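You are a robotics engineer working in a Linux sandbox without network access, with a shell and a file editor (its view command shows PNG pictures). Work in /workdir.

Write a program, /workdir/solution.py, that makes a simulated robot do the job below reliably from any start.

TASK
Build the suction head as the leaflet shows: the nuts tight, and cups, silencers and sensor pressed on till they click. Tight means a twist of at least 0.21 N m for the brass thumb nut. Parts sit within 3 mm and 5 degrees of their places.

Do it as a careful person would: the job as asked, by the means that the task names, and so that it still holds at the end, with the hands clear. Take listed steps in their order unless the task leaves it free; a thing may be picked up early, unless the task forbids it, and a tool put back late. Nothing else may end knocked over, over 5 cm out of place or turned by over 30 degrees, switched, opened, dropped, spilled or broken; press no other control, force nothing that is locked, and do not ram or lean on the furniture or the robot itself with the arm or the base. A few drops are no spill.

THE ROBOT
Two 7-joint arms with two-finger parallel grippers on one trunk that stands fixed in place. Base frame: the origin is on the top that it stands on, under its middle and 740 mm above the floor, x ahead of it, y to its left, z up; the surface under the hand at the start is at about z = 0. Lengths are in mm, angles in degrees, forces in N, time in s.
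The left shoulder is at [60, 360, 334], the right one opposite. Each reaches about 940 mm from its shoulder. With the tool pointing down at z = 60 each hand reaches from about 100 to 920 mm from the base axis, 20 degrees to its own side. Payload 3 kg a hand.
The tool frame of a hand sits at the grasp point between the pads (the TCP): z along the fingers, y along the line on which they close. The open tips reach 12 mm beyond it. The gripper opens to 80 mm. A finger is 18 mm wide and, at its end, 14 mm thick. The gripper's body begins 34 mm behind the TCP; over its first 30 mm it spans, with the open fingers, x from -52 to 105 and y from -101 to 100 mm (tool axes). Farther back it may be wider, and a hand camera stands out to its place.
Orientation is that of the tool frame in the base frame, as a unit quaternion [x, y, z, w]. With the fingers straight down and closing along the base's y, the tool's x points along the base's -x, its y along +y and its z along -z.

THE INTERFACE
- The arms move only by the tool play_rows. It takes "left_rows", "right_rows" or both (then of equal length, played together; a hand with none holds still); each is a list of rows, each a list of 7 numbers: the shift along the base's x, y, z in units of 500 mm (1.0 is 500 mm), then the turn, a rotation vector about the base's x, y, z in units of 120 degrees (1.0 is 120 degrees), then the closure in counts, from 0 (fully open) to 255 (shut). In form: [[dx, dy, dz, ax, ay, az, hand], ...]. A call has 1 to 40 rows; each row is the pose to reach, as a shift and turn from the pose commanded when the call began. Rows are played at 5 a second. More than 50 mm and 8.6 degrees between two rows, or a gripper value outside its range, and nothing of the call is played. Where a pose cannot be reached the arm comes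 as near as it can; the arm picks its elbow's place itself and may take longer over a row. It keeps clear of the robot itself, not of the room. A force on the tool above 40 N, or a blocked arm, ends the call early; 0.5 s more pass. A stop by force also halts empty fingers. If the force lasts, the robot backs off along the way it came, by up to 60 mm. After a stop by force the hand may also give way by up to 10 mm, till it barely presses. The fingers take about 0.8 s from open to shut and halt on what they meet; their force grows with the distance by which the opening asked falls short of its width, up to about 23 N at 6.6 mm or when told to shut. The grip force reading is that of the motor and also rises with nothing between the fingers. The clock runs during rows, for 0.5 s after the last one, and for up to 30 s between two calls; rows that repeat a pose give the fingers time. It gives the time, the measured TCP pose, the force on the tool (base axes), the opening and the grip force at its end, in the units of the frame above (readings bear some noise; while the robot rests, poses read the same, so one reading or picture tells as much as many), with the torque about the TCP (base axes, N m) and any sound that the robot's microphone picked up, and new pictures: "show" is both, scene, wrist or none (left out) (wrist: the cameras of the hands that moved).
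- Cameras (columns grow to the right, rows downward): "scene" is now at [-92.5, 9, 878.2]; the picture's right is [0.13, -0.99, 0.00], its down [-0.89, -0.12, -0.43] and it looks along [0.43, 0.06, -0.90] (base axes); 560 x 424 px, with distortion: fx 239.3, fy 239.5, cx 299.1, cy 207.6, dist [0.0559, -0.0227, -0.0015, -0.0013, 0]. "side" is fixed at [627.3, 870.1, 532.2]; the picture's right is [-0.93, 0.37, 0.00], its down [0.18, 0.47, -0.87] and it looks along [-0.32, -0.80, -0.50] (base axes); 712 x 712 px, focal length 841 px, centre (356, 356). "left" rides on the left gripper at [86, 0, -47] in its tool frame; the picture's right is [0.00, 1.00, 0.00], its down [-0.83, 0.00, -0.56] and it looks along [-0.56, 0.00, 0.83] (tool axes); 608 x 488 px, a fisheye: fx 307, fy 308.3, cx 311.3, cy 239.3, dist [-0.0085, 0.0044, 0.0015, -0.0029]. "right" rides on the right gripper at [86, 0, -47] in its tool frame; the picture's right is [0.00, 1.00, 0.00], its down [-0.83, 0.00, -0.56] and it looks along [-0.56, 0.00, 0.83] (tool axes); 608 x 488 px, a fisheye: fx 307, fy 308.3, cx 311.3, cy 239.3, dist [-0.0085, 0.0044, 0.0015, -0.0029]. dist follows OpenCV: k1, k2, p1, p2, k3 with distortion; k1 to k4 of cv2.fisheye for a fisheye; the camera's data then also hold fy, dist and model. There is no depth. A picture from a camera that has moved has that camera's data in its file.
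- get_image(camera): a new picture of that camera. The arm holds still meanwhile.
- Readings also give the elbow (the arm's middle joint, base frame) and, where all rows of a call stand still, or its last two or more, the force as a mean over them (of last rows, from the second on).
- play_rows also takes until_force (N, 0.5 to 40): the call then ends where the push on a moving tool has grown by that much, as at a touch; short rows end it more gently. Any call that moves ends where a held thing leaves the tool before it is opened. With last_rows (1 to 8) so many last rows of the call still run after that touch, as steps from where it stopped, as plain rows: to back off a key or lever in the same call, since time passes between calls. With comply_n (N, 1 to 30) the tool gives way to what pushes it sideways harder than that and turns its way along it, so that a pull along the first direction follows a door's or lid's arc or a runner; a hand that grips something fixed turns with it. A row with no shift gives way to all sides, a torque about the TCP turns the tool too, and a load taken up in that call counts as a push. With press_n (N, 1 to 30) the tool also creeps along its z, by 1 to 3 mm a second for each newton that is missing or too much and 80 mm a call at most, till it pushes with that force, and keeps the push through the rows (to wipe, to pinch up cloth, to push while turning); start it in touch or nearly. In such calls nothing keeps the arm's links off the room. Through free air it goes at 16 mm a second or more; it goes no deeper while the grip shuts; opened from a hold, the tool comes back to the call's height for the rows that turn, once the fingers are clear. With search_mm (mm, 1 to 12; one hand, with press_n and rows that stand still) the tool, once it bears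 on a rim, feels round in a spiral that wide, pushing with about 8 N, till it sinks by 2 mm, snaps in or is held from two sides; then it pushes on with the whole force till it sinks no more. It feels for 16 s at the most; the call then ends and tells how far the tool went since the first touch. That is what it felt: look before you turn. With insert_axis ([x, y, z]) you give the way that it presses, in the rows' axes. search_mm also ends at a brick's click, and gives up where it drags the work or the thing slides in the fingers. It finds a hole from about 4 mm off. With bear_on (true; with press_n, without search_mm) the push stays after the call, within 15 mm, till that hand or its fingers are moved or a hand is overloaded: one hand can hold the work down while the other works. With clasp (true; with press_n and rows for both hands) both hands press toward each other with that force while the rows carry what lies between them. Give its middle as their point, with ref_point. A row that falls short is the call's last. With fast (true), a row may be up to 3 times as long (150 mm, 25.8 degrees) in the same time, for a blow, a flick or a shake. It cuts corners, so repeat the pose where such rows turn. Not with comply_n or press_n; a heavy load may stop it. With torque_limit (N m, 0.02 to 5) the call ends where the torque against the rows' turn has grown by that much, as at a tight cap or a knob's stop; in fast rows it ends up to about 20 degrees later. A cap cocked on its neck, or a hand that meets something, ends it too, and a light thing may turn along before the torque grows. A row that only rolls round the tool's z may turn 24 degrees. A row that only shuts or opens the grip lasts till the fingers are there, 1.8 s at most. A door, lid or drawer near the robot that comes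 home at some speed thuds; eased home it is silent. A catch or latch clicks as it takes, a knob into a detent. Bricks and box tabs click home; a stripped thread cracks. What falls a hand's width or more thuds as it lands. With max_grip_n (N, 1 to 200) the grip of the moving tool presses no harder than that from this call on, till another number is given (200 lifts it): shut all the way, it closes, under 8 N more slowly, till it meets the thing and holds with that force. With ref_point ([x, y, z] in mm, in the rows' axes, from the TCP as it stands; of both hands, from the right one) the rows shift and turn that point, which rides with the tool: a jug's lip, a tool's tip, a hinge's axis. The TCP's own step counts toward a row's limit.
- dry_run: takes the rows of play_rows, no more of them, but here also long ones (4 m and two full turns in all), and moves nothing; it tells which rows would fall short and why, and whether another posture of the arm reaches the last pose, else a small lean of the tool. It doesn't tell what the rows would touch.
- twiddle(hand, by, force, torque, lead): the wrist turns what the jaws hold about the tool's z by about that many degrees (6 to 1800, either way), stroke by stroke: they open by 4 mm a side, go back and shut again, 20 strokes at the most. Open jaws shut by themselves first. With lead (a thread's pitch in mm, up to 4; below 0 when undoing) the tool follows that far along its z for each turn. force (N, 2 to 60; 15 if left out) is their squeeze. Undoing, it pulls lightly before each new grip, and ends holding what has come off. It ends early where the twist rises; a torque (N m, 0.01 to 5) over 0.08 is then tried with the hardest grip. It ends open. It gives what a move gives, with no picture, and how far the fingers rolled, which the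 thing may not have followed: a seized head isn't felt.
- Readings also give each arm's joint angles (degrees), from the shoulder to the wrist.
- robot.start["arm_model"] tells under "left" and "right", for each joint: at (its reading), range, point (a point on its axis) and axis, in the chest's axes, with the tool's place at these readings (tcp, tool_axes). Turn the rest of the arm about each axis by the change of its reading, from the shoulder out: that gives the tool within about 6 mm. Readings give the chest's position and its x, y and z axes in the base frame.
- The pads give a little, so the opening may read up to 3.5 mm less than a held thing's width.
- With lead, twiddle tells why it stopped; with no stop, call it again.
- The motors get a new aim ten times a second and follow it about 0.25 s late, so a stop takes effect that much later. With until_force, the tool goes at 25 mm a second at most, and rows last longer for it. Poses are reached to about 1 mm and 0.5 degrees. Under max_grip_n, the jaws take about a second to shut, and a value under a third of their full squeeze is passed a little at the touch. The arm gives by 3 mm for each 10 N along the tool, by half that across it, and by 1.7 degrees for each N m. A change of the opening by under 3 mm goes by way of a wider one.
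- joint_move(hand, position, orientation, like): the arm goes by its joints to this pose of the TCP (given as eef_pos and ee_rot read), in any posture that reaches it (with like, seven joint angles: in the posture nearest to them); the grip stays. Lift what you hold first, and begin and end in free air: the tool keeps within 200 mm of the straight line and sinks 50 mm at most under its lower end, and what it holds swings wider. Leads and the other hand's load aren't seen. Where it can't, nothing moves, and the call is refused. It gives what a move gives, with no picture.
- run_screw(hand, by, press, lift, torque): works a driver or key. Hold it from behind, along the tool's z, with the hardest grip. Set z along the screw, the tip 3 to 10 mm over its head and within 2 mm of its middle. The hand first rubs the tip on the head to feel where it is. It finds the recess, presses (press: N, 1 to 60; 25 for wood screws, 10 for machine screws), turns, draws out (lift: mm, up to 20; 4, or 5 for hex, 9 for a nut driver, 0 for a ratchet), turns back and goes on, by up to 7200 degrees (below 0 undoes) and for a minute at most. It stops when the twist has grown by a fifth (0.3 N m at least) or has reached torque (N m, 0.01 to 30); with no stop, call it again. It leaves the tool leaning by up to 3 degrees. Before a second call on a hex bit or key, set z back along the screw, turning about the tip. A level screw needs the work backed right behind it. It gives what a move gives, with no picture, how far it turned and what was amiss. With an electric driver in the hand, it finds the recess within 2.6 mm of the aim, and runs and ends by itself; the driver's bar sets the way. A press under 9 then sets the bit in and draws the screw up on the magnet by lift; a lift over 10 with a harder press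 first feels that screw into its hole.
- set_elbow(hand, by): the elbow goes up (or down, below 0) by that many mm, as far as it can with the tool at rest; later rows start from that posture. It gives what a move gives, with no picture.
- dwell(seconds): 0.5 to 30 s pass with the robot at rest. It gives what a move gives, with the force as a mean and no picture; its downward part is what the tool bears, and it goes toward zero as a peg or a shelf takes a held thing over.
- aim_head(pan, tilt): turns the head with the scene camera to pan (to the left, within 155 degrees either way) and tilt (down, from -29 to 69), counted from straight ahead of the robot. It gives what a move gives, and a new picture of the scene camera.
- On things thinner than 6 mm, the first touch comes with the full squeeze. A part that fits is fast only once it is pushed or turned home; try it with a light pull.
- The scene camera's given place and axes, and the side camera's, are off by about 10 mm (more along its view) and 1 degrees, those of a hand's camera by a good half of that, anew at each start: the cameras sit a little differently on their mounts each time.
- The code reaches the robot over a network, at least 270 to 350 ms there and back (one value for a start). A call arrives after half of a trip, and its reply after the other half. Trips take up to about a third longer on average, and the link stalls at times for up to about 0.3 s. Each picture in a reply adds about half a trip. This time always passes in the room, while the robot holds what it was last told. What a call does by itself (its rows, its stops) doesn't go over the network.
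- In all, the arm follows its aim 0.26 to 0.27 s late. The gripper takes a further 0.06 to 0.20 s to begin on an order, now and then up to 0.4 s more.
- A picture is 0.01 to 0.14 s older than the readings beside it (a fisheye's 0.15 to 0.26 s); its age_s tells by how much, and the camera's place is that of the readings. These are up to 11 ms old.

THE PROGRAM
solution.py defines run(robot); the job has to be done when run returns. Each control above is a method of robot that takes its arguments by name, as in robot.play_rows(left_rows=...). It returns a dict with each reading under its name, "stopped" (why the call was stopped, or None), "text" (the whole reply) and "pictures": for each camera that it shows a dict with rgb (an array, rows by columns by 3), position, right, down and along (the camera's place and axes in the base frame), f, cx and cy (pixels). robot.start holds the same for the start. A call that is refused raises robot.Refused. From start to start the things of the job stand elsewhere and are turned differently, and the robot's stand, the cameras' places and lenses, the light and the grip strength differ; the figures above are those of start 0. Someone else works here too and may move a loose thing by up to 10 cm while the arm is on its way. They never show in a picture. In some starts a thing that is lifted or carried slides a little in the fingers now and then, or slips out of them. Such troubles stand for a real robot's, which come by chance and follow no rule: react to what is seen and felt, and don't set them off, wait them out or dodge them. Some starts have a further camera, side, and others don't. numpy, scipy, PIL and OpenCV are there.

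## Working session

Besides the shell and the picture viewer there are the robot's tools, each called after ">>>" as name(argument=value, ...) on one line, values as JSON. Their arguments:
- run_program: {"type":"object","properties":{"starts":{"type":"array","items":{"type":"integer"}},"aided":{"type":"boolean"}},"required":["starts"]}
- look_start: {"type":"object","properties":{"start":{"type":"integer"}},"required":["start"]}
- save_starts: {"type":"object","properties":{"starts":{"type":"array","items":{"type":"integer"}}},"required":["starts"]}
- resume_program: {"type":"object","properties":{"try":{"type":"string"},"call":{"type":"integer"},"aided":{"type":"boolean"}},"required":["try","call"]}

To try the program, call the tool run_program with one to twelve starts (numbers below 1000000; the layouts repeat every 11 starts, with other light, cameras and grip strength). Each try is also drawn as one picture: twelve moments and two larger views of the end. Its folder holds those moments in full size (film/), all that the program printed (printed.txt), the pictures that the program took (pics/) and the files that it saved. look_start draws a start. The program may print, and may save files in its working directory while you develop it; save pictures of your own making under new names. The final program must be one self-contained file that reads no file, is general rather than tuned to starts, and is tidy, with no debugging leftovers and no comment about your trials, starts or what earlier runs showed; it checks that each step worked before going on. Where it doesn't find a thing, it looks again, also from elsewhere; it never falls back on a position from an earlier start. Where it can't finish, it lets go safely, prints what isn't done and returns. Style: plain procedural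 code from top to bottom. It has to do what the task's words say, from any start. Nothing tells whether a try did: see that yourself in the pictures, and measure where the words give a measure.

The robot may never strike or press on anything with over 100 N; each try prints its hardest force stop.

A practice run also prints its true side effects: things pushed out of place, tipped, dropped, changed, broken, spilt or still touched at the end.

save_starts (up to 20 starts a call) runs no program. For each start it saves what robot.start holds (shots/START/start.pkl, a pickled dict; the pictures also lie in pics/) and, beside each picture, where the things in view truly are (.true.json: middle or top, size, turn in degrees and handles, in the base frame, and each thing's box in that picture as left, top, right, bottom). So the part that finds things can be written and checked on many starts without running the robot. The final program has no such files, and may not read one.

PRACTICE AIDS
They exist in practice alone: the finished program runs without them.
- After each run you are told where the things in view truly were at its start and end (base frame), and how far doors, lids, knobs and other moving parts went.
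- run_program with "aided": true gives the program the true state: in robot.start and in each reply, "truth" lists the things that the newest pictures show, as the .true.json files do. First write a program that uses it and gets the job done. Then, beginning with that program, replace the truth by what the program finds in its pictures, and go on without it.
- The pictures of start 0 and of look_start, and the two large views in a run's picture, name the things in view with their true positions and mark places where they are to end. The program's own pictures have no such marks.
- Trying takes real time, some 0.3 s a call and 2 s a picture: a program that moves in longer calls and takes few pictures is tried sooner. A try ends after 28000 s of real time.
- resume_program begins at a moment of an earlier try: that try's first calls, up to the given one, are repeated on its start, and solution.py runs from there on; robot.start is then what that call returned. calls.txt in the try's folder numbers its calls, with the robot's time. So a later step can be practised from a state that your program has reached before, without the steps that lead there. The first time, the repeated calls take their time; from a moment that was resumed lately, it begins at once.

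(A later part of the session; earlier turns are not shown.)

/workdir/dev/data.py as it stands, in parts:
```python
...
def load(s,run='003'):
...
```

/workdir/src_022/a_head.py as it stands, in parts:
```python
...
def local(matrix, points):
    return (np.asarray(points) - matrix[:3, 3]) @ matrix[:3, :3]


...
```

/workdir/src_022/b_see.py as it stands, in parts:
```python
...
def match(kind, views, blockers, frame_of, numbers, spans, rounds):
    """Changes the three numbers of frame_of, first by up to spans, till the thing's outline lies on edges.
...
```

```bash
cd /workdir; cat src/e_plan.py
```

```text
# ---------------------------------------------------------------- planning how to carry a part

def grips_on(part):
    """The ways to lay the pads on a part. A square grip holds it well enough to be turned or fitted."""
    kind, heading = part["kind"], yaw_of(part["frame"])
    point, depth = grip_point(part), GRIP_DEPTH[kind]
    if kind == "plate":
        ways = [(cost + 3 * extra, apply(part["frame"], (30, side * aside, 54)), heading + turn, pitch, extra, aside < 30)
                for turn in (90, -90) for pitch in (0, 15, -15, 30) for extra in (0, 8)
                for side, aside, cost in ((1, 0, 0), (1, 26, 20), (-1, 26, 20), (1, 38, 40), (-1, 38, 40), (1, 48, 90), (-1, 48, 90))]
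    elif part["tilt"] % 180:
        ways = [(cost + extra, at, heading + turn, pitch, extra, True) for cost, at in ((0, point), (8, middle_of(part) + (0, 0, 5)))
                for turn in (0, 180) for pitch in range(-30, 56, 5) for extra in ((-7, -3, 1, 5) if kind == "cup" else (1, 5, 9))]
        ways += [(8 + extra, middle_of(part), heading + turn, pitch, extra, False)
                 for turn in range(0, 360, 30) for pitch in (0, 20, -20, 35, 50) for extra in (2, 8)]
    elif part["tilt"]:
        ways = [(extra, apply(part["frame"], (0, 0, 3)), yaw, pitch, extra, True)
                for yaw in range(0, 360, 15) for pitch in (0, -15, -25, -30, 20, 35, 50, 55) for extra in (2, 5)]
    else:
        ways = [(2 * abs(extra - depth), point, yaw, pitch, extra, True) for yaw in range(0, 360, 15)
                for pitch in (0, 10, -10, 20, -20, 30, 40, 50, 55, 60) for extra in sorted({depth, min(depth + 8, 9)})]
    return [{"cost": cost, "pose": backed_off(np.array([*at, yaw, pitch]), extra), "square": square, "slacks": (16, 8)}
            for cost, at, yaw, pitch, extra, square in ways]


def edge_grips_on(part):
    """Ways to get a standing part out of a corner: the fingers stop just short of it and creep on, to pinch it with their edges."""
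    if part["kind"] == "plate":
        return [{"cost": abs(aside), "pose": np.array([*apply(part["frame"], (30, aside, 72.5)), yaw_of(part["frame"]) + turn, 0]),
                 "square": False, "slacks": (16, 14), "creep": (0, 0, -2.5)} for turn in (90, -90) for aside in (0, 26, -26)]
    top, grips = apply(part["frame"], (0, 0, HEIGHT[part["kind"]] - 1.5)), []
    for yaw, pitch in itertools.product(range(0, 360, 2), (3, 6, 10, 20, -3, -10)):
        pose, side = np.array([0, 0, 0, yaw, pitch]), np.sign(pitch)
        grips.append({"cost": 0, "pose": shifted(pose, top - apply(tool_frame(pose), (10 * side, 0, 8.5))), "square": False,
                      "slacks": (4.5,), "creep": apply(frame(yaw=yaw), (-5 * side, 0, 0))})
    return grips if part["tilt"] == 0 else []


def clear_grips(part, grips, solids):
    """Those of the grips on a part for which the open hand has room."""
    kind, clear, hands = part["kind"], [], {}
    solids = [solid for solid in solids if distance_to(solid, middle_of(part)) < 220]
    surface = part_points(kind)
    for grip in grips:
        pose = grip["pose"]
        held = np.linalg.inv(tool_frame(pose)) @ part["frame"]
        points = apply(held, surface)
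        width = 2 * np.abs(points[(np.abs(points[:, 0]) < 13) & (points[:, 2] < 13), 1]).max(initial=2)
        for slack in grip["slacks"]:
            opening = round(width + slack)
            if opening not in hands:
                hands[opening] = hand_points(opening)
            room = clearance([pose], hands[opening], solids) if lowest(pose, hands[opening]) > 1.5 else 0
            if 0 < room < 20 and pose[4]:
                room = min(room, clearance([backed_off(pose, back) for back in (15, 30, 50)], hands[opening], solids))
            if room > (6 if slack == 16 else 0.5 if "creep" in grip else 2):
                clear.append(dict(grip, cost=grip["cost"] + 150 / room + (16 - slack) / 2, held=held, width=width, opening=opening))
                break
    return clear


def carried_points(kind, grip):
    return np.vstack([hand_points(grip["width"]), apply(grip["held"], part_points(kind))])


def way_out(part, grip, solids):
    """The poses that free a gripped part from under any overhang and lift it, or None."""
    pose, load, hand = grip["pose"], apply(grip["held"], part_points(part["kind"])), hand_points(grip["width"])
    solids = [solid for solid in solids if distance_to(solid, pose[:3]) < 260]
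    raised = shifted(pose, (0, 0, 4))
    least = min(clearance([raised], load, solids) - 0.5, 4)
    for slide in (0, 12, 25, 45, 70, 95):
        ways = []
        for direction in range(0, 360, 30) if slide else [0]:
            aside = shifted(raised, apply(frame(yaw=direction), (slide, 0, 0)))
            level, lift = straight(raised, aside, 12), straight(aside, shifted(aside, (0, 0, 65)), 17)
            room = clearance(lift, load, solids)
            if room > 4 and clearance(level, load, solids) > least and clearance(level + lift, hand, solids) > 1.5:
                ways.append((room, [raised] + (level + [aside]) * bool(slide) + lift[:-1] + lift[-2:-1]))
        if ways:
            return max(ways, key=lambda way: way[0])[1]
    return None


def low_route(job, hand, start, end, points, solids):
    """A clear way for a carried part. It keeps low, round the head if need be, so that a part that slips does not fall far."""
    ys = np.clip(local(job["base"], [start[:3], end[:3]])[:, 1], -240, 240)
    sides = sorted((-105, -170, 105), key=lambda x: abs(x - local(job["base"], start[:3])[0]))
    detours = [[]] + [[apply(job["base"], (x, y, 0)) for y in ys[first:]] for first in (1, 0) for x in sides]
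    for floor, detour in itertools.product((50, 90), detours):
        first, last = (raised_to(pose, points, floor) for pose in (start, end))
        turns = [np.r_[place[:2], pose[2:]] for place, pose in zip(detour[::-1], (last, first))][::-1]
        way = clear_way(hand, start, [first] + turns + [last], end, points, solids, 10)
        if way and all(awkwardness(hand, pose) < np.inf for pose in turns):
            return way
    return route(hand, start, end, points, solids)


def pitch_for(kind, held, tilt):
    """The hand's pitch at which a held part has a tilt about the line that the jaws close on."""
    return wrap(tilt - 180 - np.degrees(np.arctan2(held[0, 2], held[2, 2])))


def seated_pose(held, seat, yaw):
    """The hand's pose when the part that it holds is in a seat. Only a round part leaves the yaw free."""
    pose = np.array([0, 0, 0, 0, pitch_for(seat["kind"], held, 0)])
    pose[3] = yaw_of(seat["frame"]) - yaw_of(tool_frame(pose) @ held) if seat["kind"] == "plate" else yaw
    return shifted(pose, seat["frame"][:3, 3] - (tool_frame(pose) @ held)[:3, 3])


def set_down_pose(kind, held, spot, yaw, pitch):
    pose = np.array([0, 0, 0, yaw, pitch], float)
    points = apply(tool_frame(pose) @ held, part_points(kind))
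    return shifted(pose, np.r_[spot[:2] - points.mean(0)[:2], -points[:, 2].min()])


def free_spots(job, hand, place, solids):
    """Roomy spots on the table near a place, the handiest first."""
    grid = table_grid(job["base"][:2, 3], 500, 20).reshape(-1, 3)
    room = np.min([distance_to(solid, grid + (0, 0, z)) for solid in solids for z in (5, 50)], axis=0)
    cost = (length(grid - place) / 4 + np.abs(length(grid[:, :2] - SHOULDER[hand]) - 480) / 4 - np.minimum(room, 110)
            + 1e6 * ((room < 60) | (grid[:, 0] < 150) | (grid[:, 0] > job["base"][0, 3] + 280) | (length(grid - place) < 50)))
    spots = []
    while cost.min() < 1e5 and len(spots) < 4:
        spots.append(grid[cost.argmin()])
        cost[length(grid - spots[-1]) < 100] = 1e6
    return spots


def purposes(part, grip, seat):
    """What a grip is good for, as (cost, the hand's pitch at the end, the seat or None for the table)."""
    kind, pitch, held = part["kind"], grip["pose"][4], grip["held"]
    options = [(120 + abs(pitch) / 2 + 40 * (part["tilt"] != 0), pitch, None)]
    if not grip["square"]:
        return options
    if part["tilt"] == 0:
        if seat and abs(pitch) <= (0 if kind == "nut" else 20):
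            options.append((1.5 * abs(pitch), pitch, seat))
        return options
    for tilt in (0, 7, -7) if part["tilt"] != 180 else (100, -100, 110, -110):
        end = pitch_for(kind, held, tilt)
        if -45 < end < 72:
            options.append((max(abs(pitch - 8), abs(end - 8)) / 2 + abs(tilt) % 100, end, None))
    return options


def endings(job, hand, kind, grip, pitch, seat, spots, solids):
    """The poses, handiest first, at which the hand could let go of a part in its seat or on the table."""
    if seat:
        yaws = {"plate": [0], "nut": yaw_of(job["base"]) + STROKE / 2 + np.array([90, -90])}.get(kind, range(0, 360, 15))
        poses = [(0, seated_pose(grip["held"], seat, yaw)) for yaw in yaws]
    else:
        poses = [(10 * rank, set_down_pose(kind, grip["held"], spot, yaw, pitch))
                 for rank, spot in enumerate(spots) for yaw in range(0, 360, 30)]
    ranked, points = [], hand_points(grip["width"] + 9)
    for cost, pose in poses:
        cost += awkwardness(hand, pose) + abs(wrist_turn(hand, pose) - wrist_turn(hand, grip["pose"])) / 15
        if kind == "nut" and seat and wrist_turn(hand, pose) - STROKE < -155:
            continue
        if cost < np.inf and lowest(pose, points) > 2:
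            room = 20 if kind == "nut" and seat else clearance([pose] + [backed_off(pose, 22), backed_off(pose, 45)] * bool(pitch), points, solids)
            if room > 2:
                ranked.append((cost + 100 / room, pose))
    return [pose for _, pose in sorted(ranked, key=lambda entry: entry[0])]


def plans(job, part, seat, grips):
    """Yields ways to bring a part to a seat, or else a step nearer to it (upright, or into the open), best first."""
    kind, solids = part["kind"], obstacles(job, part)
    options = []
    for grip in clear_grips(part, grips, solids):
        for hand in HANDS:
            now = pose_now(job, hand)
            cost = (grip["cost"] + awkwardness(hand, grip["pose"]) + 4 * is_parked(job, hand)
                    + abs(wrist_turn(hand, grip["pose"]) - wrist_turn(hand, now)) / 15
                    + sum(25 for failed in job["failed"] if length(failed[:3] - grip["pose"][:3]) < 20
                          and length(wrap(failed[3:] - grip["pose"][3:])) < 25))
            for extra, pitch, goal in purposes(part, grip, seat):
                reach = awkwardness(hand, np.r_[goal["frame"][:3, 3], bearing(hand, goal["frame"][:, 3]) - 45 * SIDE[hand], 0]) if goal else 0
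                options.append((cost + extra + reach, hand, grip, pitch, goal))
    spots, setbacks = {}, {}
    for cost, hand, grip, pitch, goal in sorted(options, key=lambda option: option[0]):
        sort = (hand, round(grip["pose"][4]), round(pitch), goal is None)
        if cost == np.inf or setbacks.get(sort, 0) >= 4:
            continue
        setbacks[sort] = setbacks.get(sort, 0) + 1
        if goal is None and hand not in spots:
            spots[hand] = free_spots(job, hand, middle_of(part), solids)
        ends = endings(job, hand, kind, grip, pitch, goal, spots.get(hand), solids)
        hover = backed_off(grip["pose"], 50)
        approach = ends and route(hand, pose_now(job, hand), hover, hand_points(grip["opening"]), obstacles(job))
        if not approach or not arm_follows(job, hand, approach + [grip["pose"]]):
            continue
        out = way_out(part, grip, solids)
        for end in ends[:3 if goal else 10] if out else []:
            carry = low_route(job, hand, out[-1], shifted(end, (0, 0, HOVER)), carried_points(kind, grip), solids)
            finish = [end] + [turned(end, -STROKE)] * (kind == "nut" and bool(goal))
            if carry and arm_follows(job, hand, approach + [grip["pose"]] + out + carry + finish):
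                yield {"hand": hand, "seat": goal, "grip": grip, "approach": approach, "carry": out + carry, "finish": finish, "cost": cost}
                break
```

```bash
cd /workdir; cat src/f_do.py
```

```text
# ---------------------------------------------------------------- taking and setting down

def in_reach(job, plan):
    """Asks the robot whether the hand can go the whole way of a plan."""
    hand, poses = plan["hand"], []
    for way, ends in ((plan["approach"], [plan["grip"]["pose"]]), (plan["carry"], plan["finish"])):
        poses += way[::-(len(way) // 18 + 1)][::-1] + ends
    try:
        return hand + " hand would fall short" not in job["robot"].dry_run(**{hand + "_rows": rows_for(job, hand, poses)})
    except job["robot"].Refused:
        return False


def choose_plan(job, part, seat):
    for hand in HANDS:
        if abs(job["reply"][hand + "_joint angles"][2]) > 90:
            park(job, hand)
    for grips in (grips_on(part), edge_grips_on(part)):
        for plan in itertools.islice(plans(job, part, seat, grips), 40):
            park(job, other_hand(plan["hand"]))
            if in_reach(job, plan):
                return plan
    return None


def holds(job, hand, grip):
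    return max(grip["width"] - 5, 2) < job["reply"][hand + "_opening"] < grip["width"] + 2.5


def is_empty(job, hand):
    return job["reply"][hand + "_opening"] < 2


def let_go(job, hand, grip, sink=0.0):
    """Opens the jaws, draws the hand back and returns its view from there."""
    set_grip(job, hand, max(grip["width"], job["reply"][hand + "_opening"]) + 9, sink)
    move_to(job, hand, backed_off(pose_now(job, hand), 45), step=5, look=True, until_force=10)
    return view_now(job, hand)


def held_as(job, hand, part, grip):
    """A part's frame in the tool's frame, once the shut jaws have drawn it to their middle."""
    held = grip["held"].copy()
    middle = (30 * (part["kind"] == "plate"), 0, HEIGHT[part["kind"]] / 2)
    pose = np.r_[pose_now(job, hand)[:3], grip["pose"][3:]]
    held[:3, 3] += (local(tool_frame(pose), apply(part["frame"], middle)) - apply(held, middle)) * (1, 0, 1)
    return held


def is_upturned(job, hand, nut, pose):
    """Pinches the top of a nut, which is narrow if the nut lies upside down."""
    opening = job["opening"][hand]
    settle(job, hand, np.r_[pose[:2], nut["ground"] + HEIGHT["nut"] - 4 + FINGERTIPS, pose[3:]])
    width = set_grip(job, hand, 0)
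    set_grip(job, hand, opening)
    return 12 < width < 22


def take(job, part, plan):
    """Goes to a part, makes sure of its place and grips it. Returns the grip as it came out, or None."""
    hand, grip = plan["hand"], plan["grip"]
    job["opening"][hand] = grip["opening"]
    if move(job, hand, plan["approach"], look=True):
        job["failed"].append(grip["pose"])
        return park(job, hand)
    view, blockers, before = view_now(job, hand), sight_blockers(job), part["frame"]
    if in_sight(view, grip_point(part), blockers):
        near, wide = refit(part, [view], blockers, 1.5, 2), refit(part, [view], blockers, 6, 4)
        seen = wide if wide["score"] > near["score"] + 0.04 else near
        if seen["score"] < least_score(part):
            job["failed"].append(grip["pose"])
            return look_again(job, part)
        part.update(seen)
    change = part["frame"] @ np.linalg.inv(before)
    pose = np.r_[apply(change, grip["pose"][:3]), grip["pose"][3] + yaw_of(change), grip["pose"][4]]
    if length(pose[:3] - grip["pose"][:3]) > 3 or abs(yaw_of(change)) > 5:
        return None
    above = backed_off(pose, 14 if "creep" in grip else 24)
    stopped = settle(job, hand, above, (grip["opening"] - grip["width"]) / 7)
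    if not stopped and part["kind"] == "nut" and plan["seat"] and is_upturned(job, hand, part, pose):
        part.update(tilt=180, frame=resting_frame("nut", pose[0], pose[1], part["ground"], 0, 180))
        move_to(job, hand, plan["approach"][-1], step=15)
        return None
    if not stopped and not settle(job, hand, pose):
        if "creep" in grip:
            move_to(job, hand, shifted(pose, grip["creep"]), step=0.8, until_force=4)
        set_grip(job, hand, 0)
        if holds(job, hand, grip):
            forget(job, part)
            return dict(grip, pose=pose, held=held_as(job, hand, part, dict(grip, pose=pose)))
        set_grip(job, hand, grip["opening"])
    move_to(job, hand, plan["approach"][-1], step=15)
    job["failed"].append(grip["pose"])
    return look_again(job, part)


def set_down(job, hand, kind, grip, end):
    """Lowers a held part onto the table, lets go of it and notes where it is."""
    move_to(job, hand, shifted(end, (0, 0, -5)), step=3, until_force=2.5)
    view = let_go(job, hand, grip)
    matrix = tool_frame(end) @ grip["held"]
    x, y, _ = apply(matrix, (0, 0, HEIGHT[kind] / 2))
    part = fit_part(kind, [view], sight_blockers(job), (x, y, yaw_of(matrix)), 0, 0, (8, 8, 5 * (kind == "plate")), 4)
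    job["parts"].append(part)
    if part["score"] < least_score(part) + 0.05 or matrix[2, 2] < 0.9:
        look_again(job, part)


def put_aside(job, hand, kind, grip):
    """Ends a carry that went wrong: sets down on the table what the hand still holds, or else looks for it."""
    if not is_empty(job, hand):
        move_to(job, hand, shifted(pose_now(job, hand), (0, 0, HOVER)), step=5, until_force=15)
        here, solids = pose_now(job, hand), obstacles(job)
        spots = free_spots(job, hand, here[:3], solids)
        for end in endings(job, hand, kind, dict(grip, pose=here), grip["pose"][4], None, spots, solids):
            way = low_route(job, hand, here, shifted(end, (0, 0, HOVER)), carried_points(kind, grip), solids)
            if way and arm_follows(job, hand, way + [end]):
                if not move(job, hand, way) and not is_empty(job, hand):
                    return set_down(job, hand, kind, grip, end)
                break
    here = pose_now(job, hand)
    if not is_empty(job, hand):
        move_to(job, hand, shifted(here, (0, 0, -lowest(here, carried_points(kind, grip)))), step=5, until_force=3)
        let_go(job, hand, grip)
    return look_again(job, {"kind": kind, "frame": frame((here[0], here[1], 0))})


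# ---------------------------------------------------------------- pressing parts in

def has_clicked(job):
    return job["sounds"].rfind("snap") > job["sounds"].rfind("pop")


def feel_in(job, hand, force, width):
    """Feels around for the way in, and pushes the held part home."""
    play(job, press_n=force, search_mm=width, insert_axis=[0, 0, -1], **{hand + "_rows": [[0, 0, 0, 0, 0, 0, 255]] * 10})


def press_in(job, hand, kind, end):
    """Lowers a held part into its seat and presses it home. Tells whether it went in."""
    def is_home(within):
        return has_clicked(job) if kind in CLICKS else length(pose_now(job, hand)[:3] - end[:3]) < within

    job["sounds"] = ""
    if not settle(job, hand, shifted(end, (0, 0, ENTRY[kind] + 3))):
        move_to(job, hand, shifted(end, (0, 0, -3)), step=2.5, until_force=5)
    for width, within in ((4, 2), (7, 7)):
        if not is_home(within) and not is_empty(job, hand):
            feel_in(job, hand, 14, width)
    return is_home(7) and not is_empty(job, hand)


# ---------------------------------------------------------------- the thumb nuts

def resists_pull(job, hand):
    """Takes the load off a held part, pulls lightly at it and tells whether it stays."""
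    load = job["reply"][hand + "_ft_force"][2]
    if load > 2:
        move_to(job, hand, shifted(pose_now(job, hand), (0, 0, 0.3 * load)))
    here = pose_now(job, hand)
    return bool(move_to(job, hand, shifted(here, (0, 0, 4)), step=0.7, until_force=3)) and has_arrived(job, hand, here, 1.5)


def start_thread(job, hand, end):
    """Sets a held nut on its stud. Tells whether the thread took."""
    for width in (0, 3, 5):
        settle(job, hand, shifted(end, (0, 0, ENTRY["nut"] + 3)))
        if not move_to(job, hand, np.r_[end[:2], OVER_WALL - 1, end[3:]], step=1, until_force=4):
            return resists_pull(job, hand)
        if width:
            feel_in(job, hand, 6, width)
            move_to(job, hand, turned(shifted(pose_now(job, hand), (0, 0, -1.5)), -STROKE / 2), torque_limit=0.2)
        if resists_pull(job, hand):
            return True
    return False


def new_hold(job, hand, pose):
    """Opens the jaws around a nut and brings them to a pose: up first, then round, then down."""
    set_grip(job, hand, NUT_OPENING)
    here = pose_now(job, hand)
    top = max(here[2], pose[2])
    first, last = np.r_[pose[:2], top, here[3], 0], np.r_[pose[:2], top, pose[3:]]
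    move(job, hand, [first] + straight(first, last) + [last, pose] * int(top > pose[2] + 1))


def spin_nut(job, hand, hold, strokes):
    """Runs a nut down in wide strokes, with the gripper's body over the plate's wall."""
    start = turned(hold, STROKE / 2)
    for done in range(0, strokes, 4):
        new_hold(job, hand, start)
        job["opening"][hand] = 0
        forth = rows_for(job, hand, [turned(start, -angle) for angle in np.linspace(0, STROKE, 5)])
        back = [row[:6] + [closure(NUT_OPENING)] for row in forth[::-1]]
        play(job, **{hand + "_rows": forth + (back + forth) * min(strokes - done - 1, 3)})
        if job["reply"][hand + "_opening"] < 20:
            break


def gap_under_nut(job, hand, hold, seat):
    """Feels with the fingertips how far a nut is above its seat."""
    level = seat["frame"][2, 3] + HEIGHT["nut"] + FINGERTIPS
    above = np.r_[hold[:2], level + 14, hold[3:]]
    new_hold(job, hand, above)
    set_grip(job, hand, 10)
    move_to(job, hand, shifted(above, (0, 0, -17)), step=1.5, until_force=3)
    gap = pose_now(job, hand)[2] - level
    move_to(job, hand, above)
    return gap


def twist_nut(job, hand, hold):
    """Tightens a nut in short strokes with a deep grip, reading the twist. Tells whether that is well over TIGHT."""
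    x, y, _ = local(job["base"], hold[:3])
    start, twists = np.array([*hold[:2], BESIDE_WALL, hold[3] + 8 * np.sign(x * y) + 18, 0]), [0, 0, 0]
    for stroke in range(12):
        new_hold(job, hand, start)
        settle(job, hand, start, 0.6)
        set_grip(job, hand, 0)
        for _ in range(9):
            if play(job, **{hand + "_rows": [[0, 0, 0, 0, 0, -4 / 120, 255]]}) or length(job["reply"][hand + "_ft_force"]) > 25:
                break
            twists.append(job["reply"][hand + "_moment"][2])
            if sorted(twists)[-3] > TIGHT + 0.07:
                return True
        if stroke == 2 and max(twists) < 0.15:
            break
    return sorted(twists)[-3] > TIGHT + 0.02


def tighten(job, hand, hold, seat):
    """Runs a started nut down its stud and tightens it. Tells whether it is then tight and down on the plate."""
    gap = THREAD
    for _ in range(5):
        spin_nut(job, hand, hold, max(round(gap / ADVANCE), 0) + 1)
        before, gap = gap, gap_under_nut(job, hand, hold, seat) - 0.3
        if gap < -1.5 or gap > max(before - 0.5, 1.5):
            break
        if gap < 0.6 and twist_nut(job, hand, hold):
            return True
    return False


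def screw_on(job, hand, seat, end):
    """Screws a held nut onto its stud. Tells whether it is on; if not, the jaws are shut on whatever is there."""
    if not start_thread(job, hand, end):
        return False
    hold = np.array([*seat["frame"][:2, 3], OVER_WALL, end[3] - STROKE / 2, 0])
    seat["slack"] = not tighten(job, hand, hold, seat)
    if seat["slack"]:
        new_hold(job, hand, hold)
        set_grip(job, hand, 0)
    return not seat["slack"] or resists_pull(job, hand)


# ---------------------------------------------------------------- the whole job

def seen_in_seat(job, views, seat, rise=0.0):
    """How well some views bear out that a part sits in a seat or up to rise above it, and how far above it."""
    def frame_of(numbers):
        return seat["frame"] @ frame(numbers)

    others = dict(job, filled=[other for other in job["filled"] if other is not seat])
    numbers, score = match(seat["kind"], views, sight_blockers(others), frame_of, (0, 0, rise / 2), (1, 1, 1 + rise / 2), 2)
    return score, numbers[2]


def put_in(job, hand, grip, seat, end):
    """Makes a part fast in its seat, and grips it anew if it slips into the seat or pops off. Tells whether it is in."""
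    kind = seat["kind"]
    for _ in range(4):
        home = not is_empty(job, hand) and (screw_on(job, hand, seat, end) if kind == "nut" else press_in(job, hand, kind, end))
        if not home and not is_empty(job, hand):
            break
        leeway = 0 if home else ENTRY[kind]
        score, rise = seen_in_seat(job, [let_go(job, hand, grip, sink=1.0 * (kind in CLICKS))], seat, leeway)
        if home and kind == "nut":
            return True
        if score < UNSEEN:
            score, rise = seen_in_seat(job, views_around(job, middle_of(seat), 3, 25), seat, leeway)
        if score < UNSEEN:
            return look_again(job, seat)
        if home and (kind not in CLICKS or has_clicked(job)):
            return True
        park(job, other_hand(hand))
        job["opening"][hand], pose = grip["width"] + 9, shifted(end, (0, 0, rise))
        if travel(job, hand, backed_off(pose, 45)):
            settle(job, hand, pose)
        set_grip(job, hand, 0)
    return put_aside(job, hand, kind, grip)


def bring(job, part, seat):
    """Has one go at bringing a part to a seat, or a step nearer to it. Tells whether there was a way to try."""
    plan = choose_plan(job, part, seat)
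    grip = plan and take(job, part, plan)
    if not grip:
        return bool(plan)
    kind, hand, seat, end = part["kind"], plan["hand"], plan["seat"], plan["finish"][0]
    failed = move(job, hand, plan["carry"]) or not holds(job, hand, grip)
    lost_over_seat = seat and is_empty(job, hand) and length(pose_now(job, hand)[:2] - end[:2]) < 40
    if failed and not lost_over_seat:
        put_aside(job, hand, kind, grip)
    elif not seat:
        set_down(job, hand, kind, grip, end)
    elif put_in(job, hand, grip, seat, seated_pose(grip["held"], seat, end[3])):
        job["seats"] = [other for other in job["seats"] if other is not seat]
        job["filled"].append(seat)
    return True


def make_room(job, part):
    """Moves away a loose part that stands near one which the hand can't get at. Tells whether there was one to try."""
    others = sorted((other for other in job["parts"] if other is not part), key=lambda other: length(middle_of(other) - middle_of(part)))
    return any(length(middle_of(other) - middle_of(part)) < 170 and bring(job, other, None) for other in others)


def clear_the_way(job):
    """Moves into the open the loose parts that the hand could not get at once the earlier ones are on."""
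    for part in list(job["parts"]):
        near = min(distance_to(solid, middle_of(part)) for solid in manifold_boxes(job["base"])) < 130
        if near and not part.get("stays") and any(part is other for other in job["parts"]):
            earlier = list(HEIGHT)[:list(HEIGHT).index(part["kind"]) + 1]
            later = dict(job, filled=job["filled"] + [seat for seat in job["seats"] if seat["kind"] in earlier],
                         parts=[other for other in job["parts"] if other["kind"] not in earlier[:-1]])
            part["stays"] = any(plans(later, part, None, grips_on(part))) or not bring(job, part, None)


def fit_all(job, kind):
    """Fills the seats of one kind, from the side of the hand that is at work."""
    for _ in range(6 + 4 * still_needed(job, kind)):
        if not still_needed(job, kind):
            return
        if not any(part["kind"] == kind for part in job["parts"]):
            search_everywhere(job, kind)
        clear_the_way(job)
        parts, seats = (sorted((thing for thing in job[things] if thing["kind"] == kind), key=lambda thing: thing["frame"][1, 3],
                               reverse=bool(is_parked(job, "right"))) for things in ("parts", "seats"))
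        if not any(bring(job, part, seats[0]) for part in parts) and not any(make_room(job, part) for part in parts):
            return


def inspect(job):
    """Looks the head over, and takes up again each seat that its part is gone from. The silencers hide the cartridges."""
    views = [view for y in (70, -70) for view in views_around(job, apply(job["base"], (0, y, 0)), 2, 20)]
    for seat in list(job["filled"]):
        if views and seat["kind"] != "cartridge" and seen_in_seat(job, views, seat)[0] < UNSEEN - 0.04:
            job["filled"] = [other for other in job["filled"] if other is not seat]
            job["seats"].append(seat)


def arm_models(start):
    return {hand: {"at": np.array(model["at"]), "low": np.array(model["range"])[:, 0], "high": np.array(model["range"])[:, 1],
                   "points": np.array(model["point"]) + start["chest position"], "axes": np.array(model["axis"]),
                   "tool": measured_tool(start, hand)} for hand, model in start["arm_model"].items()}


def run(robot):
    job = {"robot": robot, "reply": robot.start, "sounds": "", "arms": arm_models(robot.start),
           "opening": {hand: 80 for hand in HANDS}, "mounts": {hand: np.zeros(6) for hand in HANDS},
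           "fixed": stand_boxes(), "fittings": [], "boards": [], "parts": [], "failed": [],
           "seats": [{"kind": seat[0]} for seat in SEATS], "filled": []}
    for _ in range(3 if survey(job) else 0):
        for kind in HEIGHT:
            fit_all(job, kind)
            if still_needed(job, kind):
                break
        inspect(job)
        if not job["seats"]:
            break
    for hand in HANDS:
        park(job, hand)
    undone = ["%d x %s not fitted" % (still_needed(job, kind), kind) for kind in HEIGHT if still_needed(job, kind)]
    undone += ["a %s is not fast" % seat["kind"] for seat in job["filled"] if seat.get("slack")]
    print("Not done: " + ", ".join(undone) if undone else "The suction head is built.")
```

```bash
cd /workdir/dev; cat lib.py x_log.py x_drop.py sm.py lg.sh build.py ed.py mont.py; ls ../runs/025_start199 | head -20
```

```text
import glob,pickle,time,sys,os
for _f in sorted(glob.glob('/workdir/src/[a-y]_*.py')): exec(compile(open(_f).read(),_f,'exec'))
np.set_printoptions(suppress=True,precision=2,linewidth=200)
from mont import mont
TRUE={0:(365,0),1:(365,200),2:(315,50),3:(365,0),4:(365,100),5:(365,0),6:(315,-100),7:(365,0),8:(365,-100),9:(365,-100),10:(365,-200),11:(365,0)}
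KIND={'slotted side plate':'plate','ejector cartridge':'cartridge','suction cup':'cup','brass thumb nut':'nut','silencer':'silencer','carton sensor':'sensor'}
def load3(s,mounts=None):
    L=pickle.load(open(f'/workdir/runs/003_start{s}/log.pkl','rb'));V=[];tr={}
    for t,r in L:
        for h in HANDS:
            if h in r['pictures']: V.append(dict(make_view(r,h,np.zeros(6) if mounts is None else mounts[h]),tag=t))
        for x in r.get('truth',[]): tr[(x['name'],tuple(np.round(np.array(x['centre'])/5)))]=x
    return V,list(tr.values())
def draw(view,things,blockers=[],scale=1):
    im=cv2.resize(np.ascontiguousarray(view['rgb'][...,::-1]),None,fx=scale,fy=scale,interpolation=cv2.INTER_CUBIC)
    for k,m in things:
        p,_,s=outline(k,local(m,view['camera'][:3,3]));p=apply(m,p);ok=in_sight(view,p,blockers)
        for u,g in zip(project(view,p[ok]),s[ok]): cv2.circle(im,tuple(np.rint((u+.5)*scale-.5).astype(int)),1 if scale>1 else 0,(0,255,0) if g else (0,255,255),-1)
    return im
def crop(view,things,blockers=[],size=300,mm=45):
    k,m=things[0];c=apply(m,(0,0,HEIGHT[k]/2));u=project(view,c);r=(mm*2 if k=='plate' else mm)*view['f']/length(c-view['camera'][:3,3]);sc=size/2/r
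    im=draw(view,things,blockers,sc);return cv2.getRectSubPix(im,(size,size),tuple(float(a) for a in u*sc))
SEN={1:(407,-228),2:(396,-18),3:(421,-440),4:(155,-91),5:(529,-139),6:(430,-430),7:(240,-58),8:(262,-163),9:(532,-261),10:(458,-294),11:(232,-252)}
def arm_models(st):
    return {h:{"at":np.array(m["at"]),"low":np.array(m["range"])[:,0],"high":np.array(m["range"])[:,1],"points":np.array(m["point"])+st["chest position"],"axes":np.array(m["axis"]),"tool":measured_tool(st,h)} for h,m in st["arm_model"].items()}
def mkpart(k,x,y,g=0,yaw=0,tilt=0): return dict(kind=k,frame=resting_frame(k,x,y,g,yaw,tilt),numbers=np.array([x,y,yaw]),ground=g,tilt=tilt,score=1)
def load_run(d):
    """calls with their pictures, and the job at or before each call"""
    d='/workdir/runs/'+d;C=pickle.load(open(d+'/calls.pkl','rb'))
    jobs={int(f[-7:-4]) if f[-8]=='b' else int(f[-8:-4]):pickle.load(open(f,'rb')) for f in glob.glob(d+'/job*.pkl')}
    mounts=jobs[min(jobs)]['mounts'];V=[]
    files={h:sorted(glob.glob(d+'/pics/*_%s.png'%h),key=lambda f:int(os.path.basename(f).split('_')[0])) for h in HANDS}
    for n,name,kw,r in C:
        if name!='get_image' and name!='dry_run': last=r
        for h in HANDS:
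            if h in r['pictures']:
                f=files[h].pop(0);r['pictures'][h]['rgb']=np.ascontiguousarray(cv2.imread(f)[...,::-1])
                V.append(dict(make_view(dict(last,pictures=r['pictures']),h,mounts[h]),n=n,file=f,truth=r.get('truth'),opening=last[h+'_opening']))
    return C,jobs,V
import pickle as _pk, time as _tm, traceback as _tb
_L={'calls':[],'n':0,'job':None,'depth':0}
def _say(*a): print(*a,file=open('log.txt','a'))
def _s(x):
    if isinstance(x,dict):
        if 'robot' in x: return ''
        if 'kind' in x and 'frame' in x: return '%s@%s%s%s'%(x['kind'],np.round(middle_of(x),1).tolist(),' t%d'%x['tilt'] if x.get('tilt') else '',' s%.2f'%x['score'] if 'score' in x else '')
        if 'approach' in x: return 'plan(%s %s grip %s end %s)'%(x['hand'],'seat' if x['seat'] else 'table',np.round(x['grip']['pose'],1).tolist(),np.round(x['finish'][0],1).tolist())
        if 'held' in x: return 'grip(held %s)'%np.round(x['held'][:3,3],1).tolist()
        return ''
    if isinstance(x,np.ndarray): return str(np.round(x,1).tolist()) if x.size<8 else ''
    if isinstance(x,(float,np.floating)): return '%.2f'%x
    if isinstance(x,(tuple,list)): return '('+' '.join(_s(y) for y in x[:8])+')'
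    return str(x)
class _Proxy:
    def __init__(s,r): s.r=r; s.start=r.start; s.Refused=r.Refused; s.keep('start',{},r.start)
    def keep(s,name,kw,r):
        q={k:v for k,v in r.items() if k not in('pictures','text')}; q['pictures']={c:{k:v for k,v in p.items() if k!='rgb'} for c,p in r.get('pictures',{}).items()}
        _L['calls'].append((_L['n'],name,kw,q))
    def __getattr__(s,name):
        def f(**kw):
            _L['n']+=1
            try: r=getattr(s.r,name)(**kw)
            except s.Refused as e: _say('  '*_L['depth']+'#%d'%_L['n'],name,'REFUSED',e); raise
            s.keep(name,kw,r); h='left' if 'left_rows' in kw else 'right'
            o={k:v for k,v in kw.items() if not k.endswith('_rows') and k not in('show','insert_axis')}
            if name=='play_rows':
                T=measured_tool(r,h)
                _say('  '*_L['depth']+'#%d t%.0f'%(_L['n'],r['time_s']),h[0],len(kw[h+'_rows']),o or '',r[h+'_eef_pos'],'%.1f %.1f'%(yaw_of(T),wrap(tilt_of(T)-180)),'op',r[h+'_opening'],'F',r[h+'_ft_force'],'M%.2f'%r[h+'_moment'][2] if abs(r[h+'_moment'][2])>0.09 else '',(r['stopped'] or '')[11:70],r.get('heard',''),r.get('the %s tool went since the first touch'%h,''),'PIC' if r['pictures'] else '')
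            elif name=='joint_move': _say('  '*_L['depth']+'#%d'%_L['n'],name,kw['hand'],r[kw['hand']+'_eef_pos'],r[kw['hand']+'_joint angles'],r['stopped'])
            elif name=='dry_run' and 'every' not in r['text']: _say('  '*_L['depth']+'#%d'%_L['n'],r['text'][:200])
            return r
        return f
def _trace(name):
    g=globals()[name]
    def f(*a,**k):
        if a and isinstance(a[0],dict) and 'robot' in a[0] and _L['job'] is None: _L['job']=a[0]
        if name=='bring': _pk.dump({k:({q:w for q,w in v.items() if q!='pictures'} if k=='reply' else v) for k,v in a[0].items() if k!='robot'},open('job%03d.pkl'%_L['n'],'wb'))
        _say('  '*_L['depth']+'>',name,*[_s(x) for x in a]); _L['depth']+=1; t=_tm.process_time()
        try: r=g(*a,**k)
        finally: _L['depth']-=1
        _say('  '*_L['depth']+'<',name,_s(r),'cpu %.1f'%(_tm.process_time()-t) if _tm.process_time()-t>1 else '',_s(a[1]) if name=='take' else '')
        if name in('survey','look_again','search_everywhere'): _say('  '*_L['depth']+'PARTS',[_s(p) for p in a[0]['parts']],'missing',missing_kinds(a[0]))
        if name=='survey' and r: _say('BASE',a[0]['base'][:3,3],yaw_of(a[0]['base']),a[0]['mounts'])
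        if name=='is_seen_in': _say('  '*_L['depth']+'SEAT',a[2]['kind'],_s(match(a[2]['kind'],[a[1]],sight_blockers(a[0]),lambda n:a[2]['frame']@frame(n),(0,0,0),(1,1,1),2)))
        return r
    globals()[name]=f
for _n in 'survey look_again search_everywhere choose_plan take set_down put_aside press_in start_thread tighten twist_nut gap_under_nut seen_in_seat put_in make_room is_upturned bring resists_pull seen_in_hand nudge inspect'.split():
    if _n in globals(): _trace(_n)
_run=run
def run(robot):
    try: _run(_Proxy(robot))
    except BaseException: _say(_tb.format_exc()); raise
    finally: _pk.dump(_L['calls'],open('calls.pkl','wb'))
import random as _rd, sys as _sys
_mv=move
_D={'last':False}
def move(job,hand,poses,look=False,**o):
    f=_sys._getframe(1)
    if f.f_code.co_name=='bring' and f.f_locals['seat']:
        _D['last']=_rd.random()<(0.15 if _D['last'] else {'cup':0.45,'nut':0.6}.get(f.f_locals['kind'],0.8))
        if _D['last']:
            n=len(poses);k=n-_rd.choice([0,0,1,1,2,2,3,3,4,5,6])
            if n>36: _mv(job,hand,poses[:n-20]); k-=n-20; poses=poses[n-20:]
            P=(list(poses)+[poses[-1]]*3)[:k+2]; rows=rows_for(job,hand,P)
            if length(np.array(rows[-1][3:6]))>1.4: _mv(job,hand,P[:10]); P=P[10:]; k-=10; rows=rows_for(job,hand,P)
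            for r in rows[k:]: r[6]=closure(job['reply'][hand+'_opening']+9)
            _say('DROP',f.f_locals['kind'],n,k)
            play(job,**{hand+'_rows':rows}); set_grip(job,hand,0)
            return 'dropped'
    return _mv(job,hand,poses,look,**o)
def tighten(job,hand,hold,seat): return True
def search_everywhere(job,kind): pass
def inspect(job): job['seats']=[]
_fa=fit_all
def fit_all(job,kind):
    _fa(job,kind); _say('LEFT',kind,still_needed(job,kind))
    job['seats']=[s for s in job['seats'] if s['kind']!=kind and not any(q['kind']==kind=='cartridge' and length(q['frame'][:2,3]-s['frame'][:2,3])<5 for q in job['seats'])]
"""summary of anything unusual in a run's log"""
import sys,re,glob
for d in sys.argv[1:]:
  for f in sorted(glob.glob('/workdir/runs/%s*/log.txt'%d)):
    print('==',f.split('/')[-2]); n=0; out=[];sc={};cur=''
    for l in open(f):
        l=l.strip(); m=re.match(r'#(\d+)',l)
        if m: n=int(m.group(1))
        if l.startswith('> bring'): cur=l.split()[2].split('@')[0]
        if l.startswith('< seen_in_seat') and float(l.split()[2][1:])<0.35: sc.setdefault(cur,[]).append(l.split()[2][2:]+'#%d'%n)
        if l.startswith('> inspect'): cur='final'
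        if l.startswith('< gap_under') and abs(float(l.split()[2]))>0.8: sc.setdefault('gap',[]).append(l.split()[2][:-1])
        if 'search_mm' in l: sc.setdefault('search',[]).append('%s#%d'%(cur[:3],n))
            if l.startswith('< choose_plan plan') and 'table' in l: sc.setdefault('table',[]).append('%s#%d'%(cur[:3],n))
        if re.match(r'< (take None|choose_plan None|press_in False|start_thread False|tighten False|survey False)|> (look_again|put_aside|search_ev|make_room)|is_upturned True',l) or re.search(r'REFUSED|passed its limit|blocked|thud|crack|pop|Traceback|left the|slip|no longer',l):
            l=re.sub(r' \((left|right) hand\)','',l).replace(', ',' ').replace("'until_force'",'uf').replace('the force on the tool passed its limit','LIMIT')
            out.append('%d %s %s'%(n,cur[:4],re.sub(r'^#\d+ t\d+ ','',l)[:150]))
    print('; '.join(k+' '+' '.join(v) for k,v in sc.items())); print('\n'.join(out))
#!/bin/bash
# lg.sh run_start from to : compact log between call numbers
awk -v a=$2 -v b=$3 '{ if (match($0,/^ *#[0-9]+/)) { n=substr($0,RSTART,RLENGTH); gsub(/[ #]/,"",n); n=n+0 } if (n>=a && n<=b) print }' /workdir/runs/$1/log.txt | grep -v -E "PARTS|> choose_plan|> take|is_seen_in|< bring True|> resists" | sed -E "s/ \((left|right) hand\)//; s/the force on the tool changed by[a-z ;]*/FORCE /; s/it sank and bears again[a-z ,;]*/SANK /; s/the torque grew by[a-z ,;]*/TORQUE /; s/'until_force'/uf/; s/'torque_limit'/tl/; s/'press_n'/p/; s/'search_mm'/s/; s/^ +//; s/, / /g; s/ +/ /g" | cut -c1-${4:-170}
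import glob,sys
parts=[open(f).read().strip('\n') for f in sorted(glob.glob('/workdir/src/[a-y]_*.py'))]
for extra in sys.argv[1:]: parts.append(open('/workdir/dev/'+extra).read().strip('\n'))
open('/workdir/solution.py','w').write('\n\n\n'.join(parts)+'\n')
compile(open('/workdir/solution.py').read(),'solution.py','exec')
def sub(p,a,b):
    p='/workdir/src/'+p; s=open(p).read(); assert s.count(a)==1,(p,s.count(a),a); open(p,'w').write(s.replace(a,b))
def fn(p,name,new):
    import re
    p='/workdir/src/'+p; s=open(p).read(); i=s.index('def %s('%name) if s.startswith('def %s('%name) else s.index('\ndef %s('%name)+1
    m=re.search(r'\n\n\n',s[i:]); j=i+m.end() if m else len(s)
    open(p,'w').write(s[:i]+(new.strip('\n')+'\n\n\n' if new else '')+s[j:])
import sys,cv2,numpy as np,os
def mont(files,out,cols=3,scale=1.0):
    ims=[]
    for f in files:
        i=cv2.imread(f) if isinstance(f,str) else f
        if scale!=1: i=cv2.resize(i,None,fx=scale,fy=scale,interpolation=cv2.INTER_CUBIC if scale>1 else cv2.INTER_AREA)
        if isinstance(f,str): cv2.putText(i,os.path.basename(f)[:-4],(5,18),0,0.55,(0,255,255),1)
        ims.append(i)
    H=max(i.shape[0] for i in ims);W=max(i.shape[1] for i in ims)
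    ims=[cv2.copyMakeBorder(i,0,H-i.shape[0],0,W-i.shape[1],0) for i in ims]
    cols=min(cols,len(ims))
    while len(ims)%cols: ims.append(np.zeros_like(ims[0]))
    cv2.imwrite(out,np.vstack([np.hstack(ims[i:i+cols]) for i in range(0,len(ims),cols)]))
if __name__=='__main__':
    mont(sys.argv[3:],'/workdir/v/a.png',int(sys.argv[1]),float(sys.argv[2]))
calls.pkl
calls.txt
film
film.png
job013.pkl
job025.pkl
job042.pkl
job052.pkl
job055.pkl
job069.pkl
job081.pkl
job102.pkl
job116.pkl
job135.pkl
job150.pkl
job165.pkl
job177.pkl
job194.pkl
job200.pkl
job218.pkl
```

```bash
cd /workdir/dev; cat > t21.py <<'E'
"""drops in a run: where the part came to rest (truth), and what the program made of it"""
from lib import *
import re
for d in sorted(glob.glob('/workdir/runs/%s*'%sys.argv[1])):
    d=os.path.basename(d);C=pickle.load(open('/workdir/runs/'+d+'/calls.pkl','rb'))
    job=pickle.load(open(sorted(glob.glob('/workdir/runs/'+d+'/job*.pkl'))[0],'rb'))
    print('==',d); n=0;ev=[];cur=None
    for l in open('/workdir/runs/'+d+'/log.txt'):
        l=l.strip(); m=re.match(r'#(\d+)',l)
        if m: n=int(m.group(1))
        if l.startswith('DROP'): cur=[n,l.split()[1],int(l.split()[2])-int(l.split()[3]),[]];ev.append(cur)
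        elif l.startswith('LEFT'):
            if l.split()[2]!='0': ev.append([n,l,'',[]])
            cur=None
        elif cur:
            if l.startswith('< put_in True'): cur[3].append('IN#%d'%n);cur=None
            elif l.startswith('> bring'):
                m=re.match(r'> bring +(\w+)@\[(.*?)\]( t\d+)? s([\d.]+)',l)
                p=local(job['base'],[float(x) for x in m.group(2).split(',')])
                s='%s(%d,%d,%d%s)'%(m.group(1)[:3],*p,m.group(3) or '')
                if not cur[3] or cur[3][-1]!=s: cur[3].append(s)
            elif l.startswith('< choose_plan None'): cur[3].append('NOPLAN')
            elif l.startswith('PARTS') and cur[1] in l.split('missing')[1]: 
                if not cur[3] or cur[3][-1]!='MISS': cur[3].append('MISS')
    for e in ev: print(e[0],e[1],e[2],' '.join(e[3][:9]),'...' if len(e[3])>9 else '')
E
python t21.py 025
```

```text
== 025_start199
20 cartridge 6 MISS car(-96,-201,21) 
32 cartridge 3 car(104,37,71 t90) car(-72,-188,7 t90) car(134,-242,21) IN#69 
89 cartridge 0 IN#102 
123 silencer 3 sil(41,-23,70 t90) sil(135,-239,12 t90) sil(129,-251,12 t90) sil(173,-281,16) 
183 silencer 0 MISS 
194 LEFT silencer 1   
206 plate 1 MISS pla(-151,-74,31) 
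== 025_start201
18 cartridge 2 car(-113,-231,21) car(93,-36,71 t90) car(172,-299,21) IN#82 
89 cartridge 1 IN#101 
121 silencer 4 MISS 
126 LEFT silencer 1   
141 plate 4 pla(-150,140,31) IN#158 
197 nut 2 nut(91,106,8) NOPLAN nut(162,319,8) IN#225 
574 LEFT nut 1   
666 cup 1 MISS cup(117,386,16) 
686 cup 1 IN#698 
733 LEFT cup 1   
739 sensor 5 sen(-78,94,10 t90) NOPLAN sen(-78,94,10 t90) NOPLAN nut(-185,100,8) sen(-78,94,10 t90) NOPLAN nut(-203,160,8) sen(-78,94,10 t90) ...
835 LEFT sensor 1   
== 025_start202
29 cartridge 2 car(-29,-493,21) IN#50 
82 cartridge 0 IN#94 
119 silencer 1 sil(189,48,12 t90) sil(176,378,12 t90) sil(194,437,16) sil(175,379,16) sil(175,378,16) 
190 silencer 1 sil(155,7,12 t90) sil(173,380,12 t90) sil(174,439,16) 
236 silencer 3 sil(103,104,16) sil(173,379,16) sil(175,378,16) 
284 silencer 3 sil(110,122,16) 
318 LEFT silencer 2   
324 plate 1 pla(-3,126,31) pla(-30,242,31) pla(144,467,31) 
397 plate 3 pla(31,210,31) pla(140,470,31) pla(143,466,31) 
430 plate 4 MISS pla(41,-225,31) 
443 plate 6 pla(39,-220,31) pla(-57,-206,31) 
465 plate 0 IN#476 
483 LEFT plate 1   
517 nut 5 nut(81,47,8) NOPLAN nut(-287,50,8) IN#540 
564 nut 3 nut(-54,-99,7 t180) NOPLAN nut(-54,-99,7 t180) NOPLAN nut(81,47,8) NOPLAN cup(100,171,16) nut(81,47,8) NOPLAN ...
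582 LEFT nut 2   
632 cup 4 cup(-140,-65,15 t180) cup(-140,-64,15 t180) cup(153,-346,16 t70) cup(154,-347,16 t70) cup(153,-347,16 t70) cup(153,-346,16 t70) cup(153,-347,16 t70) cup(154,-346,16 t70) cup(155,-345,16 t70) ...
828 LEFT cup 3   
835 sensor 1 MISS 
845 LEFT sensor 1   
== 025_start203
30 cartridge 1 IN#42 
70 silencer 0 IN#83 
101 plate 2 MISS pla(150,222,31) pla(-185,-85,31) 
136 plate 11 MISS 
146 LEFT plate 2   
199 nut 3 nut(-152,-323,8) nut(-95,99,8) nut(135,-240,8) NOPLAN nut(-183,-180,8) NOPLAN nut(-164,79,8) NOPLAN sen(165,-139,22) ...
1290 LEFT nut 3   
1525 cup 2 cup(-185,-59,16) IN#1550 
1596 cup 0 MISS cup(-156,310,16 t70) MISS cup(251,263,16) 
1625 cup 6 MISS cup(-56,120,73 t180) MISS cup(-113,108,16 t70) cup(-116,105,16 t70) cup(-153,310,16 t70) cup(-63,109,16) NOPLAN cup(-156,310,16 t70) ...
2241 LEFT cup 4   
2578 LEFT sensor 1   
== 025_start206
29 cartridge 1 IN#42 
62 silencer 3 MISS sil(85,-448,16) IN#87 
87 LEFT silencer 1   
92 plate 0 pla(-16,-247,31) MISS pla(78,213,31) 
149 plate 2 MISS 
166 LEFT plate 2   
194 nut 2 nut(113,115,8) IN#221 
252 nut 0 IN#264 
305 cup 5 cup(236,331,16) IN#324 
344 cup 4 cup(-81,-59,16 t70) NOPLAN cup(-118,191,16) cup(-81,-59,16 t70) NOPLAN cup(-162,178,16) IN#382 
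442 LEFT cup 1   
615 LEFT sensor 1   
== 025_start207
18 cartridge 2 IN#30 
71 silencer 1 sil(82,-179,12 t90) sil(178,-279,16) IN#102 
108 silencer 3 MISS 
118 LEFT silencer 1   
133 plate 6 pla(-58,-204,31) IN#148 
183 nut 4 nut(101,-140,8) nut(174,-280,8) IN#215 
232 nut 0 nut(6,106,69 t180) nut(52,226,13 t90) nut(-143,196,8) IN#289 
299 nut 0 IN#311 
352 nut 6 nut(68,277,13 t90) nut(73,219,13 t90) nut(135,178,13 t90) nut(70,222,13 t90) nut(71,221,13 t90) nut(135,179,13 t90) nut(74,217,13 t90) nut(135,178,13 t90) 
458 LEFT nut 1   
486 cup 1 cup(-2,-57,74) cup(175,-280,16) IN#520 
536 cup 4 MISS cup(-176,365,16) IN#560 
567 cup 1 MISS cup(182,199,16 t70) MISS cup(145,265,16 t70) cup(148,266,16 t70) cup(150,269,16 t70) MISS cup(183,203,16) MISS 
606 LEFT cup 3   
630 sensor 0 MISS 
641 LEFT sensor 1   
== 025_start212
20 cartridge 1 IN#31 
37 cartridge 0 IN#52 
57 silencer 3 MISS sil(126,-399,16) IN#79 
79 LEFT silencer 1   
84 plate 3 MISS pla(-192,24,31) IN#107 
107 LEFT plate 1   
127 nut 3 nut(67,189,8) nut(256,396,8) IN#167 
194 nut 3 MISS nut(-230,-204,8) nut(-206,-120,8) IN#237 
237 LEFT nut 1   
254 cup 4 cup(-142,74,16 t70) cup(-141,67,16 t70) cup(-143,62,16 t70) cup(-146,60,16 t70) cup(-58,233,16) IN#332 
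378 cup 2 cup(-11,-14,74 t70) cup(-10,-12,74 t70) cup(-11,-14,74 t70) cup(-11,-11,74 t70) cup(-11,-18,74 t70) cup(-12,-19,74 t70) cup(-11,-19,74 t70) cup(47,219,16) IN#484 
765 LEFT cup 2   
771 sensor 3 sen(-247,-6,10 t90) MISS 
815 LEFT sensor 1   
== 025_start213
58 silencer 3 MISS sil(-68,-194,16) IN#84 
84 LEFT silencer 1   
92 plate 1 pla(-3,126,31) pla(-27,231,31) MISS pla(41,-224,31) IN#161 
161 LEFT plate 1   
213 nut 3 nut(-97,-150,8) IN#242 
278 cup 0 IN#290 
403 LEFT cup 1   
413 sensor 5 sen(-154,-56,10 t90) sen(-152,-53,10 t90) sen(-203,0,10 t90) sen(-202,59,10 t90) sen(-207,-2,10 t90) sen(-204,-2,10 t90) sen(-204,60,10 t90) sen(-205,0,10 t90) sen(-204,62,10 t90) 
588 LEFT sensor 1   
```

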